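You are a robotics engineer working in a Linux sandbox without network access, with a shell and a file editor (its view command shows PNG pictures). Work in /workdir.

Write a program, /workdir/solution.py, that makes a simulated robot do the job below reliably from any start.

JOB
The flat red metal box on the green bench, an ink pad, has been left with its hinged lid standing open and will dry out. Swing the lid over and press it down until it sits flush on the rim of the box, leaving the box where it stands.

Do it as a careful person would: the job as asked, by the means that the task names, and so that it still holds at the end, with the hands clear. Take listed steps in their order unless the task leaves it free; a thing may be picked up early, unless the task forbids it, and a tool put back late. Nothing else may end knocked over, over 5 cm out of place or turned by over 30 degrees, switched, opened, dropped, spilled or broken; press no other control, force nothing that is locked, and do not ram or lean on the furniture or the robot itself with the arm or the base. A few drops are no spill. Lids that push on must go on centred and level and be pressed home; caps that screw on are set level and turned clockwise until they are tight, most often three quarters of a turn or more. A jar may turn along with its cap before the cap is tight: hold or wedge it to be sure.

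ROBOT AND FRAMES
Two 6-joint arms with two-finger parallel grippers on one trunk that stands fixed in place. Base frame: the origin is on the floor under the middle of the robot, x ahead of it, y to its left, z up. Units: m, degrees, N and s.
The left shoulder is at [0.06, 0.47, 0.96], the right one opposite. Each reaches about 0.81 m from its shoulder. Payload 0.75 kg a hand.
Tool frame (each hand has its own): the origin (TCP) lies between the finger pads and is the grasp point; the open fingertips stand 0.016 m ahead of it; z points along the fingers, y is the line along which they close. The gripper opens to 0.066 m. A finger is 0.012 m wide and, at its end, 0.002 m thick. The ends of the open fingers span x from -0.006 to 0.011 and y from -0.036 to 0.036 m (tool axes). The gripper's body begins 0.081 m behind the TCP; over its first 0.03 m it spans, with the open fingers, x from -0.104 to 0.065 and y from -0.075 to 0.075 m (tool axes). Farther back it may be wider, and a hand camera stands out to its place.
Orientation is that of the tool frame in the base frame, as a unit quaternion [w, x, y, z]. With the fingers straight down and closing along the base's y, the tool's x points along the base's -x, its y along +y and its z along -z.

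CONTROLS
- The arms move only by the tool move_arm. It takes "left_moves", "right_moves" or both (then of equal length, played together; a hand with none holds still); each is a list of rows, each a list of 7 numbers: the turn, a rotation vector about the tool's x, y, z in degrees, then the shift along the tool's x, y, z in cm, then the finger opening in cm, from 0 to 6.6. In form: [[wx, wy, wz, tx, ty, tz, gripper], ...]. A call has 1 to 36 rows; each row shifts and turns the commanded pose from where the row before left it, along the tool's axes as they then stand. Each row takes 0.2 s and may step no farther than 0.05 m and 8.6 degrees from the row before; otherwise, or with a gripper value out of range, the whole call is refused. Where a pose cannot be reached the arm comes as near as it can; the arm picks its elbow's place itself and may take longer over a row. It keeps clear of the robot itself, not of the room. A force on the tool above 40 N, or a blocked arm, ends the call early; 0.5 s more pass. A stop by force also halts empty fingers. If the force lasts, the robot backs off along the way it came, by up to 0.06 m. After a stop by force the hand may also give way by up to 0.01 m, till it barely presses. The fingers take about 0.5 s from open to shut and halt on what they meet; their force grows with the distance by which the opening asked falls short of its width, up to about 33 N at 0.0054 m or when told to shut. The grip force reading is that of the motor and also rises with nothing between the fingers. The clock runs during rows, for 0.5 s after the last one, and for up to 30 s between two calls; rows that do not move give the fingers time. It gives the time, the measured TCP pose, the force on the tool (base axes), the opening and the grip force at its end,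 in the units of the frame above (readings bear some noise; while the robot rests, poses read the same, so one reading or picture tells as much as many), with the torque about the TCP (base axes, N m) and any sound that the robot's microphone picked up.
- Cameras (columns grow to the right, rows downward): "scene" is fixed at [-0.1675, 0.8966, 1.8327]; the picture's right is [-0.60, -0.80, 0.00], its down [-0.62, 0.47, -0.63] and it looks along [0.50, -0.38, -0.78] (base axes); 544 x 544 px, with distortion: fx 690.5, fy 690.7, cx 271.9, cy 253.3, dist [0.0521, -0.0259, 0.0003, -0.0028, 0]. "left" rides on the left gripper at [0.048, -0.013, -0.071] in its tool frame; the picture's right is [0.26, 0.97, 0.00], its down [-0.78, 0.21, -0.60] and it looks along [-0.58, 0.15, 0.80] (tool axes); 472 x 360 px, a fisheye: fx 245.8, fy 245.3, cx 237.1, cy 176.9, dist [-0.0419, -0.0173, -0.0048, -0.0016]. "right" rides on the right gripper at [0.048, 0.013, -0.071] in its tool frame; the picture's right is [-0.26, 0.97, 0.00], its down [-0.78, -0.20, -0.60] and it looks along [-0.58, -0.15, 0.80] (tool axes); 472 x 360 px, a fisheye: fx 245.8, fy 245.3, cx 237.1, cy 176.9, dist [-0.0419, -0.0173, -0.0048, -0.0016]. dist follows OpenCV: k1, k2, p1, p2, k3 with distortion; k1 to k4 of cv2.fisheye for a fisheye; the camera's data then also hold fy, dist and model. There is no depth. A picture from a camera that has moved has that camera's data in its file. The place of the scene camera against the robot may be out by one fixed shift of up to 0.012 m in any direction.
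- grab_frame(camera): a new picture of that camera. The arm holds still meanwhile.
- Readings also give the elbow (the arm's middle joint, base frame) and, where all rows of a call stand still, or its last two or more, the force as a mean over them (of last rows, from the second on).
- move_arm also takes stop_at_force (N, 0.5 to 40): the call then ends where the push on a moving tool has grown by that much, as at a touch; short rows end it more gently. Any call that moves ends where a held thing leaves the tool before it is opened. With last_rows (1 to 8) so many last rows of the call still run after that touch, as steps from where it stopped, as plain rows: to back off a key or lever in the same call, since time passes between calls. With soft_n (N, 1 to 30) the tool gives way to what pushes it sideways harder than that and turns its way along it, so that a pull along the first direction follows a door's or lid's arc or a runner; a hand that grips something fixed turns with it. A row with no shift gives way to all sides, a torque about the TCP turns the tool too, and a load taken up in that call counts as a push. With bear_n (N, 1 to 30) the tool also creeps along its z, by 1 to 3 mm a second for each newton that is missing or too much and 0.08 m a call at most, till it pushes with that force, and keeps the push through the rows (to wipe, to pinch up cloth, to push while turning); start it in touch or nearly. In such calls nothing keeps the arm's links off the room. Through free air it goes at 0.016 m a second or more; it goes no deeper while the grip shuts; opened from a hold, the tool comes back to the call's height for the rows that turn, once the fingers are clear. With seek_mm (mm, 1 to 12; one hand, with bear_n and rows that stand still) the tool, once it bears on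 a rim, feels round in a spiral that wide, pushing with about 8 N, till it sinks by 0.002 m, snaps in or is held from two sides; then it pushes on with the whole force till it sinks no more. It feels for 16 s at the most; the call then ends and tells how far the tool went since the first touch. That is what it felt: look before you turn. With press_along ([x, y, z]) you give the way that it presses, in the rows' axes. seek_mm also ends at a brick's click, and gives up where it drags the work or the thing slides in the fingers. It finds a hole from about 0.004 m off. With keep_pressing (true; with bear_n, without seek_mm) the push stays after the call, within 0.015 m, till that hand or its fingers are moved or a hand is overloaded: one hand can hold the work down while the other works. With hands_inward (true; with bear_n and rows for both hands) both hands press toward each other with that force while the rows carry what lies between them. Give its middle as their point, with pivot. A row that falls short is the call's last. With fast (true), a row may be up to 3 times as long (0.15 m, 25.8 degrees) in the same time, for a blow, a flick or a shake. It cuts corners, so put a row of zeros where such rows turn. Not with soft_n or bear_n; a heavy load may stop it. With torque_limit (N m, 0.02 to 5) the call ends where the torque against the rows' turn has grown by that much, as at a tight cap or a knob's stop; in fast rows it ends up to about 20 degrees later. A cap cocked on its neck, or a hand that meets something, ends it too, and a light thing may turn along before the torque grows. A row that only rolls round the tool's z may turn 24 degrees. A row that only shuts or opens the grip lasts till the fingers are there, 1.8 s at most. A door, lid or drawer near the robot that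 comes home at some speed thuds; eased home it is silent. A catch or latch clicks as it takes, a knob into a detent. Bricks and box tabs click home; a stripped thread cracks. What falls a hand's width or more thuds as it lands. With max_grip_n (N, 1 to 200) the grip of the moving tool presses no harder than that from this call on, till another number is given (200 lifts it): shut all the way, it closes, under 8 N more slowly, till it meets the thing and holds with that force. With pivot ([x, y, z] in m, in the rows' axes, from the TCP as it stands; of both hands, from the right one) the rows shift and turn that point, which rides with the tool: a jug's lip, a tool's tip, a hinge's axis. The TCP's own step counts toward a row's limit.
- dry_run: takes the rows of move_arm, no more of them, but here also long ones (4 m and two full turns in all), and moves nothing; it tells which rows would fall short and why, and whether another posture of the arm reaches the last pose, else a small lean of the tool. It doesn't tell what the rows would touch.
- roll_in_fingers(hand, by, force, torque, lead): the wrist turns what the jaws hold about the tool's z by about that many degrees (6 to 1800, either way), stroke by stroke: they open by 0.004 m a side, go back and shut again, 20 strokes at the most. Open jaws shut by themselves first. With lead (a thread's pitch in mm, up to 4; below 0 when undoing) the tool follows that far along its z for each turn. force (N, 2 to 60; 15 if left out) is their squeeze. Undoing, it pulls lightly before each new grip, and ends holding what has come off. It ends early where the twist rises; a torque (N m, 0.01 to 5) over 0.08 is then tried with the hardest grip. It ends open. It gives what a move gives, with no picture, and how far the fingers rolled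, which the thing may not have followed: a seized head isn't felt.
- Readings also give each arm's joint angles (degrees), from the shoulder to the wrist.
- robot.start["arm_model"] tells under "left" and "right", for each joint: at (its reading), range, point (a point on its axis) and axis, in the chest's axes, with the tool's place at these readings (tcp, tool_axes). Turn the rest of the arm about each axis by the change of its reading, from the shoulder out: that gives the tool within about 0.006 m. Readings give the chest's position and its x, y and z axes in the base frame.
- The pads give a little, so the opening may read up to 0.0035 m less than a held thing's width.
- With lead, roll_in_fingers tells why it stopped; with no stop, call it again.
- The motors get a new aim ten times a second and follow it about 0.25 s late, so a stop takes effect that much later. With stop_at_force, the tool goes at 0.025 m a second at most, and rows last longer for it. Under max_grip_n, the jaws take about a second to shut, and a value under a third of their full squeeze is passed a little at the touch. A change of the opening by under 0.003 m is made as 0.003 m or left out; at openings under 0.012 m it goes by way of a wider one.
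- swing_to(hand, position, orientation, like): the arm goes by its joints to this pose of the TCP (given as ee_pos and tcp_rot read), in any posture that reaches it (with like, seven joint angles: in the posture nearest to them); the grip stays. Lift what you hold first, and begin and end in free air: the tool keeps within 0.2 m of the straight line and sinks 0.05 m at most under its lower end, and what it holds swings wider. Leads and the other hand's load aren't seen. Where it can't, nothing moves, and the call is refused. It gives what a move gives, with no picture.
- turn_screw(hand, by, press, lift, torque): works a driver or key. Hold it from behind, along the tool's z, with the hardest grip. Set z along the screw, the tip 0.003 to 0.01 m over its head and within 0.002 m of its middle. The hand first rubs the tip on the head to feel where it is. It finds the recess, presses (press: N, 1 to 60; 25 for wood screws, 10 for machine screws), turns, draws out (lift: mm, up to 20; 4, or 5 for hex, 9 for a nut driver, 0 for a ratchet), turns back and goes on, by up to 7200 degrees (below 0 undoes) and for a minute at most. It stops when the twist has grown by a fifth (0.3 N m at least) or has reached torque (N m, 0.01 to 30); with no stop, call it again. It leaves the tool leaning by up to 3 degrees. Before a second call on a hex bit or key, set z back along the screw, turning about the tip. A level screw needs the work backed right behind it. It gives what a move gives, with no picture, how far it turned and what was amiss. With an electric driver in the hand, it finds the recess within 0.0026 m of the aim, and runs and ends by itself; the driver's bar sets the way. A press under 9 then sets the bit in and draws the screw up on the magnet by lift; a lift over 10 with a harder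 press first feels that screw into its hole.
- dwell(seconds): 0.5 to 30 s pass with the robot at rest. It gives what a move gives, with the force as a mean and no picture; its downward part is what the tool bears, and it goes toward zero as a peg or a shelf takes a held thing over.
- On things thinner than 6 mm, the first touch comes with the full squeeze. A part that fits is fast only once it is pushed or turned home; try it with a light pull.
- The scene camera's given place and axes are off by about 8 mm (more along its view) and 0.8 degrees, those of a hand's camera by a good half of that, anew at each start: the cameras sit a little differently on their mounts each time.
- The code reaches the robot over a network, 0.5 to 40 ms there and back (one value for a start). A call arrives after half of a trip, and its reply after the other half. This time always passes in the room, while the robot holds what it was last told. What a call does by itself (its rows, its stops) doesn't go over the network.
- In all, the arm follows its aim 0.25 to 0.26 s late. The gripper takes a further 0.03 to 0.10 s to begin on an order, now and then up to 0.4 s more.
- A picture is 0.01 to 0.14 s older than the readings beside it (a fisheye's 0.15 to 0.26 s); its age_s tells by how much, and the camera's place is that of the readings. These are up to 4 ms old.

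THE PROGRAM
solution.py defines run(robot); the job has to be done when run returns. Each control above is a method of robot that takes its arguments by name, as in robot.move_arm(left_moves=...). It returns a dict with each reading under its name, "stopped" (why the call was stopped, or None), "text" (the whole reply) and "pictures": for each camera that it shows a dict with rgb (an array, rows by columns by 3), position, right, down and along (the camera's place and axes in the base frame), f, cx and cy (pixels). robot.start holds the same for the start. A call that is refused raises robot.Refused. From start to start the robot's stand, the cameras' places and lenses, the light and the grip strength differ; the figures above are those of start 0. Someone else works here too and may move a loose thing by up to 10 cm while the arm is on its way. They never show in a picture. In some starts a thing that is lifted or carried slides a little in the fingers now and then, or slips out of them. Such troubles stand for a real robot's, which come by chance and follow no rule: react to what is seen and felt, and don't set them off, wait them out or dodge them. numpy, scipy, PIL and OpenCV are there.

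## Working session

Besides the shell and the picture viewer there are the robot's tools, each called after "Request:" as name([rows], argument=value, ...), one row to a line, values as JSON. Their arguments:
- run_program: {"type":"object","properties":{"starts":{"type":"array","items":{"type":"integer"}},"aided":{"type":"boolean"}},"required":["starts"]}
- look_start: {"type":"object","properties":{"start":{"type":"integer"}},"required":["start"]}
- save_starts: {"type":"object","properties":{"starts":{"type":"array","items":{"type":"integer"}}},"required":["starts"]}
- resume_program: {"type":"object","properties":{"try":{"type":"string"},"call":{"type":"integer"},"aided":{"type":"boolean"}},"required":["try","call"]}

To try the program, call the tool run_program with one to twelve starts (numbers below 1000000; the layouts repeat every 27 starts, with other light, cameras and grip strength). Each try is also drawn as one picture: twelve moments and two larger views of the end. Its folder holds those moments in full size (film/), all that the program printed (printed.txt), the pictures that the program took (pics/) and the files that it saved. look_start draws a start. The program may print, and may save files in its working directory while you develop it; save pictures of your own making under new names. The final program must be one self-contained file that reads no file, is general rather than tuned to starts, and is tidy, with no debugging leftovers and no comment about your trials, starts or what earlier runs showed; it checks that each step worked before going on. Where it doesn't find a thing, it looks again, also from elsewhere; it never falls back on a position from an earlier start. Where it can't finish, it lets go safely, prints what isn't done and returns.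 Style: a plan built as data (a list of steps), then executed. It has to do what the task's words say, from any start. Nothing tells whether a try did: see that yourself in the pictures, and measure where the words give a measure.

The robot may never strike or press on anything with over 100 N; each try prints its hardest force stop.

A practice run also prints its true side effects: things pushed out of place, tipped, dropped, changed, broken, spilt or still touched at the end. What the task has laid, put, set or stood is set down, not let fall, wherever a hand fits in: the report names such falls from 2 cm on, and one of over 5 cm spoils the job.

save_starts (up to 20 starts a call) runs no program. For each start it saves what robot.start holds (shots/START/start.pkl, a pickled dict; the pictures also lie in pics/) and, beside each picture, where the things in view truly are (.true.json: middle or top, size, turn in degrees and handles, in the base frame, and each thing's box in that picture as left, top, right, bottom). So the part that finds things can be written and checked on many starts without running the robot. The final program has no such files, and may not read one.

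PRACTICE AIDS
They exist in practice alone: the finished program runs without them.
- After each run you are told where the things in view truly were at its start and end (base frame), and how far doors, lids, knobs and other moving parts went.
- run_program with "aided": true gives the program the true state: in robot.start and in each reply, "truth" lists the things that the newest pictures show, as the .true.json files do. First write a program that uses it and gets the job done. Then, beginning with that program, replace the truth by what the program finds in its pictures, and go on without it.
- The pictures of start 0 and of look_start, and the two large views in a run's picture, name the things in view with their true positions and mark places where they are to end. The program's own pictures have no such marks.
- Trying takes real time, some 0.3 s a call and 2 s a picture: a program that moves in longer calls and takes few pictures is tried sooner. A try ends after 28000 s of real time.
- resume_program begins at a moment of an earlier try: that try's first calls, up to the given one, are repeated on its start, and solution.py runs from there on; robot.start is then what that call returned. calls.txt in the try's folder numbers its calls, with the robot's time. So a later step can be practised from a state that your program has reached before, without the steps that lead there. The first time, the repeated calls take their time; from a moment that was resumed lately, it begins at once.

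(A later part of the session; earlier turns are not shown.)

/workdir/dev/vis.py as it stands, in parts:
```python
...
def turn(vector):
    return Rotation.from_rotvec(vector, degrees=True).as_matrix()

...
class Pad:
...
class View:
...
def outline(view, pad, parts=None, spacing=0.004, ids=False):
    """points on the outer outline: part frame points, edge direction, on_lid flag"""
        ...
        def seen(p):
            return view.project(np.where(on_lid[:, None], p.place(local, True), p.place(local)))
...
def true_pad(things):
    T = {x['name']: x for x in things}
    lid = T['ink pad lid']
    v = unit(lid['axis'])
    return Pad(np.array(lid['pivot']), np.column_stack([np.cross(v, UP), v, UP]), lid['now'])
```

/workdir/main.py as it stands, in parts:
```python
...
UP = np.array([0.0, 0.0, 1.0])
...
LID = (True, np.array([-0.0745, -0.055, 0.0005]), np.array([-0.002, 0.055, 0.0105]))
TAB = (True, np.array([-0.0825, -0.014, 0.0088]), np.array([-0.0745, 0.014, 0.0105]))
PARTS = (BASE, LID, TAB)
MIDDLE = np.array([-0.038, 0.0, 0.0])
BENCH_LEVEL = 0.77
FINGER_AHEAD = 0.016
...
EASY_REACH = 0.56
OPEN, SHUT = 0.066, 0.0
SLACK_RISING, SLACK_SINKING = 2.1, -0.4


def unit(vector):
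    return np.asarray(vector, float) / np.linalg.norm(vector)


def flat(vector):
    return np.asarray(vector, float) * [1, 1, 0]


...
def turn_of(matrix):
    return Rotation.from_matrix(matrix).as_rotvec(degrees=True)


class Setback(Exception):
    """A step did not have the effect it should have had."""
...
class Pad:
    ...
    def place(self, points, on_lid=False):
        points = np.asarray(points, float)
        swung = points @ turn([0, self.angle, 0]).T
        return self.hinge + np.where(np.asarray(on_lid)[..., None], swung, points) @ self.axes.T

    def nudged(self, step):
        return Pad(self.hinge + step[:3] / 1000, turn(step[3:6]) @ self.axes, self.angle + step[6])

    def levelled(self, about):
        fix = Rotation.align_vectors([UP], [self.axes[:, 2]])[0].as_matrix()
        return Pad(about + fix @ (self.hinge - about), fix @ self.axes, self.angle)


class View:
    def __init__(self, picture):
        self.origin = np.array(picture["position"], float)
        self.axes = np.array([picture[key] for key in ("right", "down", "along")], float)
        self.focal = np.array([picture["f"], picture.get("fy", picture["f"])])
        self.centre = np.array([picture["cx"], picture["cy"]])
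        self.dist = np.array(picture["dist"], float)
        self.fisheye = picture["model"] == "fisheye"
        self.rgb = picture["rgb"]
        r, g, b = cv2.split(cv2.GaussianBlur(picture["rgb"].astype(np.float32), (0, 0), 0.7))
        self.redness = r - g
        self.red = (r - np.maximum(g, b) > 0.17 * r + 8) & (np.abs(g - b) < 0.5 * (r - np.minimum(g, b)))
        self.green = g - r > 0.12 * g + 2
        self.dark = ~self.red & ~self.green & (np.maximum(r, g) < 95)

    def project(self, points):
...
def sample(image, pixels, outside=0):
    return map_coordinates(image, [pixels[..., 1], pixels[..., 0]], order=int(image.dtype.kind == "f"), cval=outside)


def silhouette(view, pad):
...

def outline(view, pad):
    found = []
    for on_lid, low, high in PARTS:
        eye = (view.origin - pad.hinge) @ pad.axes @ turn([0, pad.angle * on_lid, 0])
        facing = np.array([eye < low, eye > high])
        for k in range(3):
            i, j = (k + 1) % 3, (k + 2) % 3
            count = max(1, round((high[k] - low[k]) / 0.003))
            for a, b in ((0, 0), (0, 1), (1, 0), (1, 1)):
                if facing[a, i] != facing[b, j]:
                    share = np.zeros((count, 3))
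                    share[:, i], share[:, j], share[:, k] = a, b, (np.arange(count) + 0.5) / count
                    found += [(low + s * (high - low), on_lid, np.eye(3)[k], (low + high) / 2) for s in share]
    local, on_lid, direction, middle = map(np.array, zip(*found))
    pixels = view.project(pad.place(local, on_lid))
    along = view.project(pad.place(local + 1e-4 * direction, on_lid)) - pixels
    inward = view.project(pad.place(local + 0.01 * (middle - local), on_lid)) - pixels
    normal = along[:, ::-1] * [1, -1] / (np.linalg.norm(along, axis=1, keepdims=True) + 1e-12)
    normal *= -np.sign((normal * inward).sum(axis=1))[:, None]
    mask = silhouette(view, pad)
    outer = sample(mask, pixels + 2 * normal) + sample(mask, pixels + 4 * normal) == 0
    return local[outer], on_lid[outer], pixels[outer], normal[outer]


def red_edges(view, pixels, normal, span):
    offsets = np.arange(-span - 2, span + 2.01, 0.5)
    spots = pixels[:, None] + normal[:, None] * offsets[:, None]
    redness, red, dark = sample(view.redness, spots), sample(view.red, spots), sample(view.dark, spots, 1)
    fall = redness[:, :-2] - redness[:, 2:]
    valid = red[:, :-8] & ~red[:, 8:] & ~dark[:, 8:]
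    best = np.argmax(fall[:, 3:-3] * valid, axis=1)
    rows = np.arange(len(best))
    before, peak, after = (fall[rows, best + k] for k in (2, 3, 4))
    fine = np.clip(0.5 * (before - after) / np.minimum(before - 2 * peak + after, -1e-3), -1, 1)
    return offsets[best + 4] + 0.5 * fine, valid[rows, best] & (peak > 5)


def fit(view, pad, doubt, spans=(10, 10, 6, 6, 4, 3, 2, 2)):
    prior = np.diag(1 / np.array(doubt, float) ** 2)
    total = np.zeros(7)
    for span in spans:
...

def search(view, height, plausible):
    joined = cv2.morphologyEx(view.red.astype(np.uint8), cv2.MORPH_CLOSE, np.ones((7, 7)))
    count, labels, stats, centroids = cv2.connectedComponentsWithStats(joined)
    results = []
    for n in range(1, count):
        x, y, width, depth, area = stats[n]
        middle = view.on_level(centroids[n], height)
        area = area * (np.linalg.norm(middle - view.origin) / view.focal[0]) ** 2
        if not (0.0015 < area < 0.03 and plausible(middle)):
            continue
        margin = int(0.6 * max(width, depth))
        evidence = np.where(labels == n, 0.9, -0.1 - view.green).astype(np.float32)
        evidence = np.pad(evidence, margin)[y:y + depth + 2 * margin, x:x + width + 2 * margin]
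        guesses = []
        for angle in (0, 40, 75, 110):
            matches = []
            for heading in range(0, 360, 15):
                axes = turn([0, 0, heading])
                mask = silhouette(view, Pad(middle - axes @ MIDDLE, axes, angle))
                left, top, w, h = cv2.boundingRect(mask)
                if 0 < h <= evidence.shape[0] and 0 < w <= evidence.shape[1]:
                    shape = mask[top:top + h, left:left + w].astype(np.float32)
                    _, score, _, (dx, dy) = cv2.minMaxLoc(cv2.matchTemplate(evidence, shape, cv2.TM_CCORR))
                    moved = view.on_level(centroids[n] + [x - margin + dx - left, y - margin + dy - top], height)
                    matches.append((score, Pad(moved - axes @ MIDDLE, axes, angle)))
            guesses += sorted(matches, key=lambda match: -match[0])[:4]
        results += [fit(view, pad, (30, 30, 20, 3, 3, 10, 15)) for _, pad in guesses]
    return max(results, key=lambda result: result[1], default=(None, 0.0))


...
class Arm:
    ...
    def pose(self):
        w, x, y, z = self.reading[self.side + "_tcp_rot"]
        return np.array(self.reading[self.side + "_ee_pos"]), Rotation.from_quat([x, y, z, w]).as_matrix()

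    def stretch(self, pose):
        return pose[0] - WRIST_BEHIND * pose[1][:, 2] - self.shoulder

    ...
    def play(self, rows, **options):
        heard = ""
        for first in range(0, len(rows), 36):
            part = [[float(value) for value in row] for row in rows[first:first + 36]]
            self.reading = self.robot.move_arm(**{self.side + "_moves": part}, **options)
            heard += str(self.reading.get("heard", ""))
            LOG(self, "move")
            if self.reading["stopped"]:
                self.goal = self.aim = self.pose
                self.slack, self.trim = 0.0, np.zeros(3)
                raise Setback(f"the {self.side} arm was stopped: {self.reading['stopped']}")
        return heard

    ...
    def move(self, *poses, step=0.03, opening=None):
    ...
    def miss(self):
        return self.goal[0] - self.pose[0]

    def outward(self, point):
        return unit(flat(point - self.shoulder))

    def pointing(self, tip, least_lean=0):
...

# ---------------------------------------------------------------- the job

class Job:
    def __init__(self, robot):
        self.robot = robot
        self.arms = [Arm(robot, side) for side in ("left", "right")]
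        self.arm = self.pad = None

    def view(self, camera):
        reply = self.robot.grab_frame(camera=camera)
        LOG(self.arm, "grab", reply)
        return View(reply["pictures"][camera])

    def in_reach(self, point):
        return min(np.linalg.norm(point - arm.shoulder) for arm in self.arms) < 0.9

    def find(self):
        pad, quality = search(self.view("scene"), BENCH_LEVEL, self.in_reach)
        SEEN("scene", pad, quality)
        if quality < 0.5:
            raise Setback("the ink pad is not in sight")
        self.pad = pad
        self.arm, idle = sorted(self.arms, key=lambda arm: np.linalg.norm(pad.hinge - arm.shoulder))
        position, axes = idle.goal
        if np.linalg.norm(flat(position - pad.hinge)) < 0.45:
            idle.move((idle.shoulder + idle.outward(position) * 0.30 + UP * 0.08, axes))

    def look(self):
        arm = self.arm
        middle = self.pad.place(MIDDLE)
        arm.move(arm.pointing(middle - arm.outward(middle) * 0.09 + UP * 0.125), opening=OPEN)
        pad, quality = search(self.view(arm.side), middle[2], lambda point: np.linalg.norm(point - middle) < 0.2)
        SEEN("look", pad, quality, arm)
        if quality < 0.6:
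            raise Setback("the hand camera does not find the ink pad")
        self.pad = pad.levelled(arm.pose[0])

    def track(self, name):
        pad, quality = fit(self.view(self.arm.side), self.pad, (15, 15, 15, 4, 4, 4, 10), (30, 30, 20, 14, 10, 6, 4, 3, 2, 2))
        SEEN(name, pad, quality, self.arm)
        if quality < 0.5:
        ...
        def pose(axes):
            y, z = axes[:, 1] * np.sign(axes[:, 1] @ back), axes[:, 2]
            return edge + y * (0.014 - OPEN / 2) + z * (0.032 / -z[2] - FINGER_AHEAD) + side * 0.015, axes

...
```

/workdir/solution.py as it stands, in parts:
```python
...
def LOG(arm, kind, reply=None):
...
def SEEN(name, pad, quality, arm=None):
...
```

View /workdir/dev/a.png

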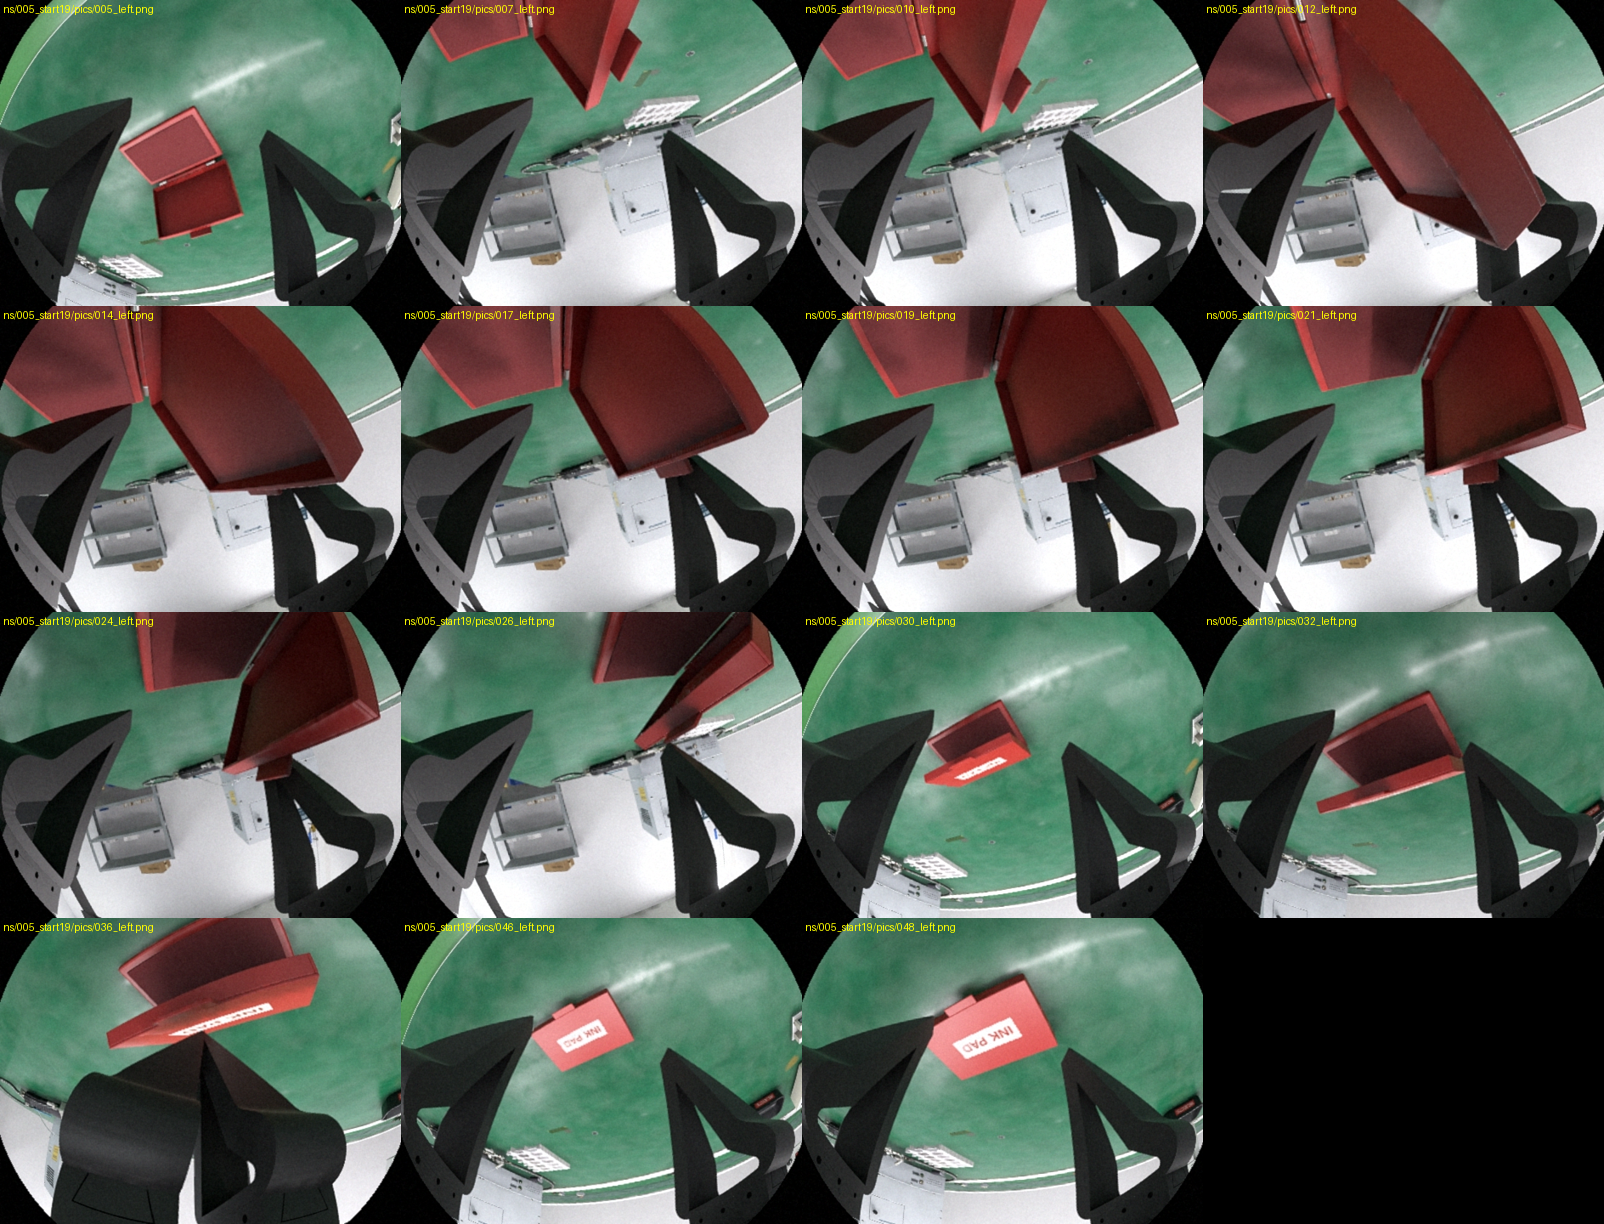

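View /workdir/runs/005_start19/film.png

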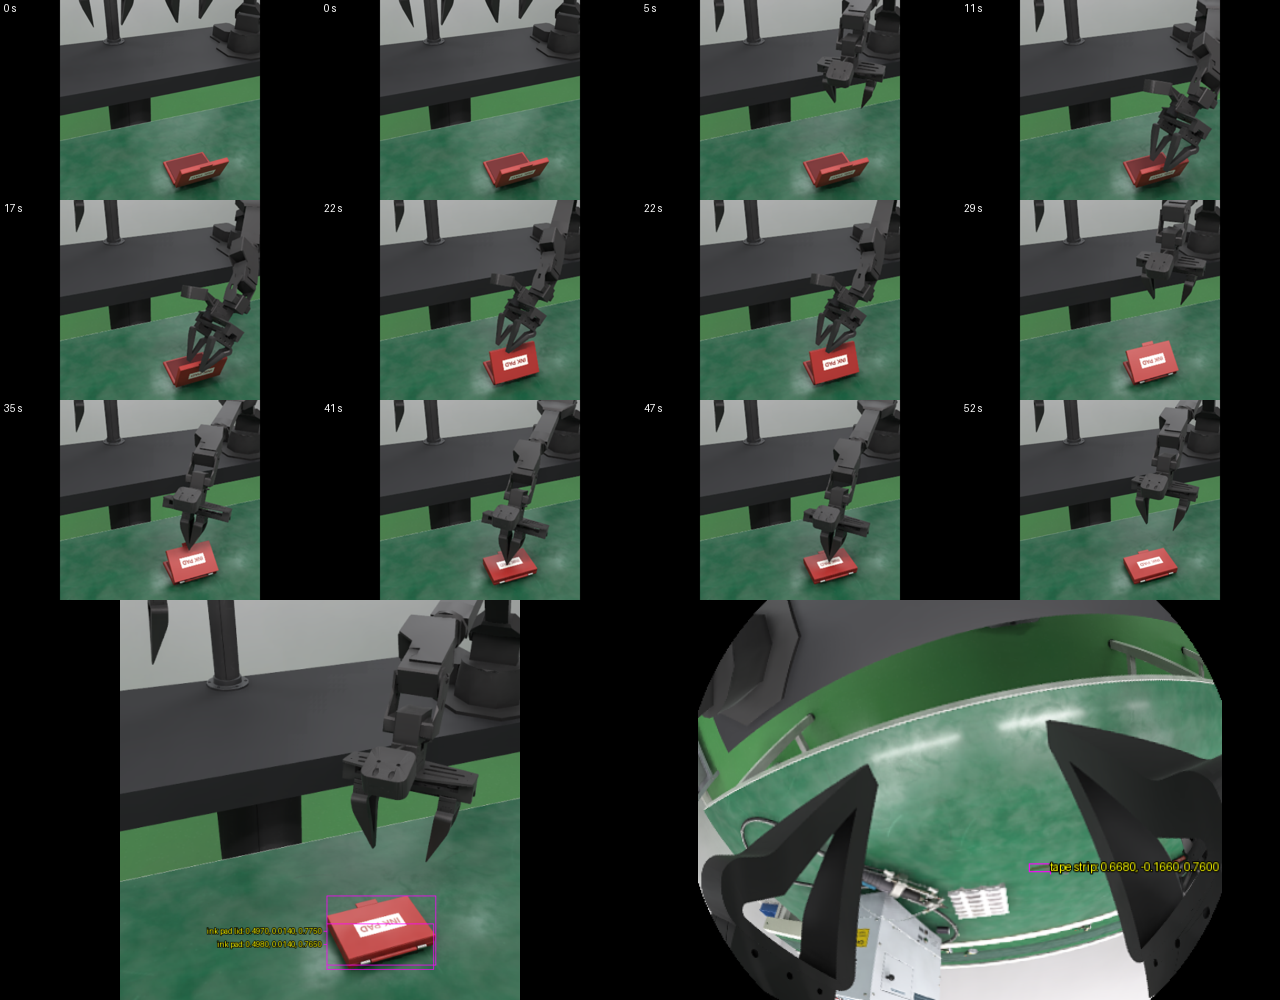

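```bash
cd /workdir; cat > dev/util.py <<'E'
import sys,pickle; sys.path[:0]=['/workdir','/workdir/dev']
import numpy as np, cv2
from PIL import Image, ImageDraw
import main as M
from vis import true_pad
np.set_printoptions(precision=1,suppress=True,linewidth=170)
def grabs(run):
    T={}
    for e in pickle.load(open(f'/workdir/runs/{run}/log.pkl','rb')):
        T.update({x['name']:x for x in e['reply'].get('truth',[])})
        if e['kind']=='grab':
            cam,pic=next(iter(e['reply']['pictures'].items()))
            e.update(cam=cam,pic=pic,true=true_pad(T.values()) if 'ink pad lid' in T else None)
            yield e
def crop(pic,pad,size=400,dots=True,text='',gamma=1):
    v=M.View(pic); local,on,px,nr=M.outline(v,pad); gap,good=M.red_edges(v,px,nr,2); s=5
    im=cv2.resize((255*(pic['rgb']/255)**gamma).astype(np.uint8),None,fx=s,fy=s,interpolation=cv2.INTER_CUBIC)
    if dots:
        for p,g in zip(px,good): cv2.circle(im,tuple(np.round((p+.5)*s-.5).astype(int)),2,(255,255,0) if g else (0,255,255),-1)
    lo,hi=np.maximum(px.min(0),0),np.minimum(px.max(0),pic['rgb'].shape[1::-1]); c,h=(lo+hi)/2*s,(hi-lo).max()*.58*s
    im=Image.fromarray(im).crop((int(c[0]-h),int(c[1]-h),int(c[0]+h),int(c[1]+h))).resize((size,size),Image.LANCZOS)
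    ImageDraw.Draw(im).text((3,3),text,fill=(255,255,255)); return np.array(im)
def sheet(ims,cols,path='/workdir/dev/a.png'):
    ims=ims+[np.zeros_like(ims[0])]*(-len(ims)%cols)
    Image.fromarray(np.vstack([np.hstack(ims[i:i+cols]) for i in range(0,len(ims),cols)])).save(path)
E
python3 - <<'E'
import sys; sys.path.insert(0,'/workdir/dev')
from util import *
ims=[]
for run in ('005_start8','005_start6','005_start19'):
    for e in grabs(run):
        if e.get('name')=='inspect':
            ims.append(crop(e['pic'],M.Pad(*e['pad']),460,text=f"{run} true {e['true'].angle} fit {e['pad'][2]:.1f}"))
        if e.get('name')=='astride':
            p=M.Pad(*e['pad']); c=(np.array(e['pic']['position'])-p.hinge)@p.axes; print(run,'camera in pad frame',c*1000,'in lid frame',c@M.turn([0,p.angle,0])*1000)
sheet(ims,3)
E
```

```text
005_start8 camera in pad frame [  6.3  77.9 100.2] in lid frame [-95.6  77.9 -30.7]
005_start6 camera in pad frame [ 11.  -61.1 129. ] in lid frame [-123.9  -61.1  -37.7]
005_start19 camera in pad frame [13.  77.3 56.2] in lid frame [-57.   77.3  -8.7]
```

View /workdir/dev/a.png

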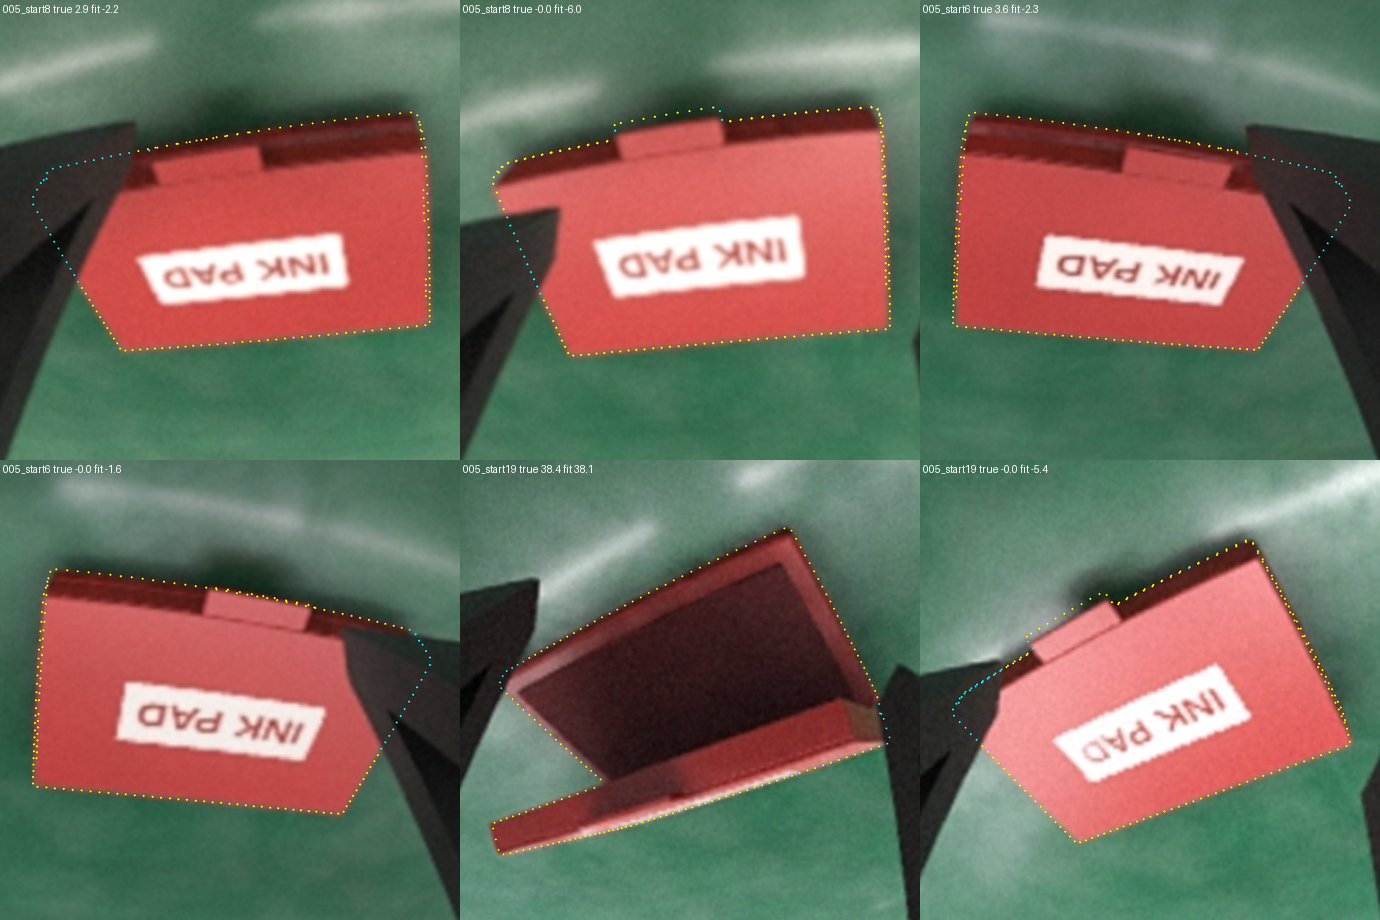

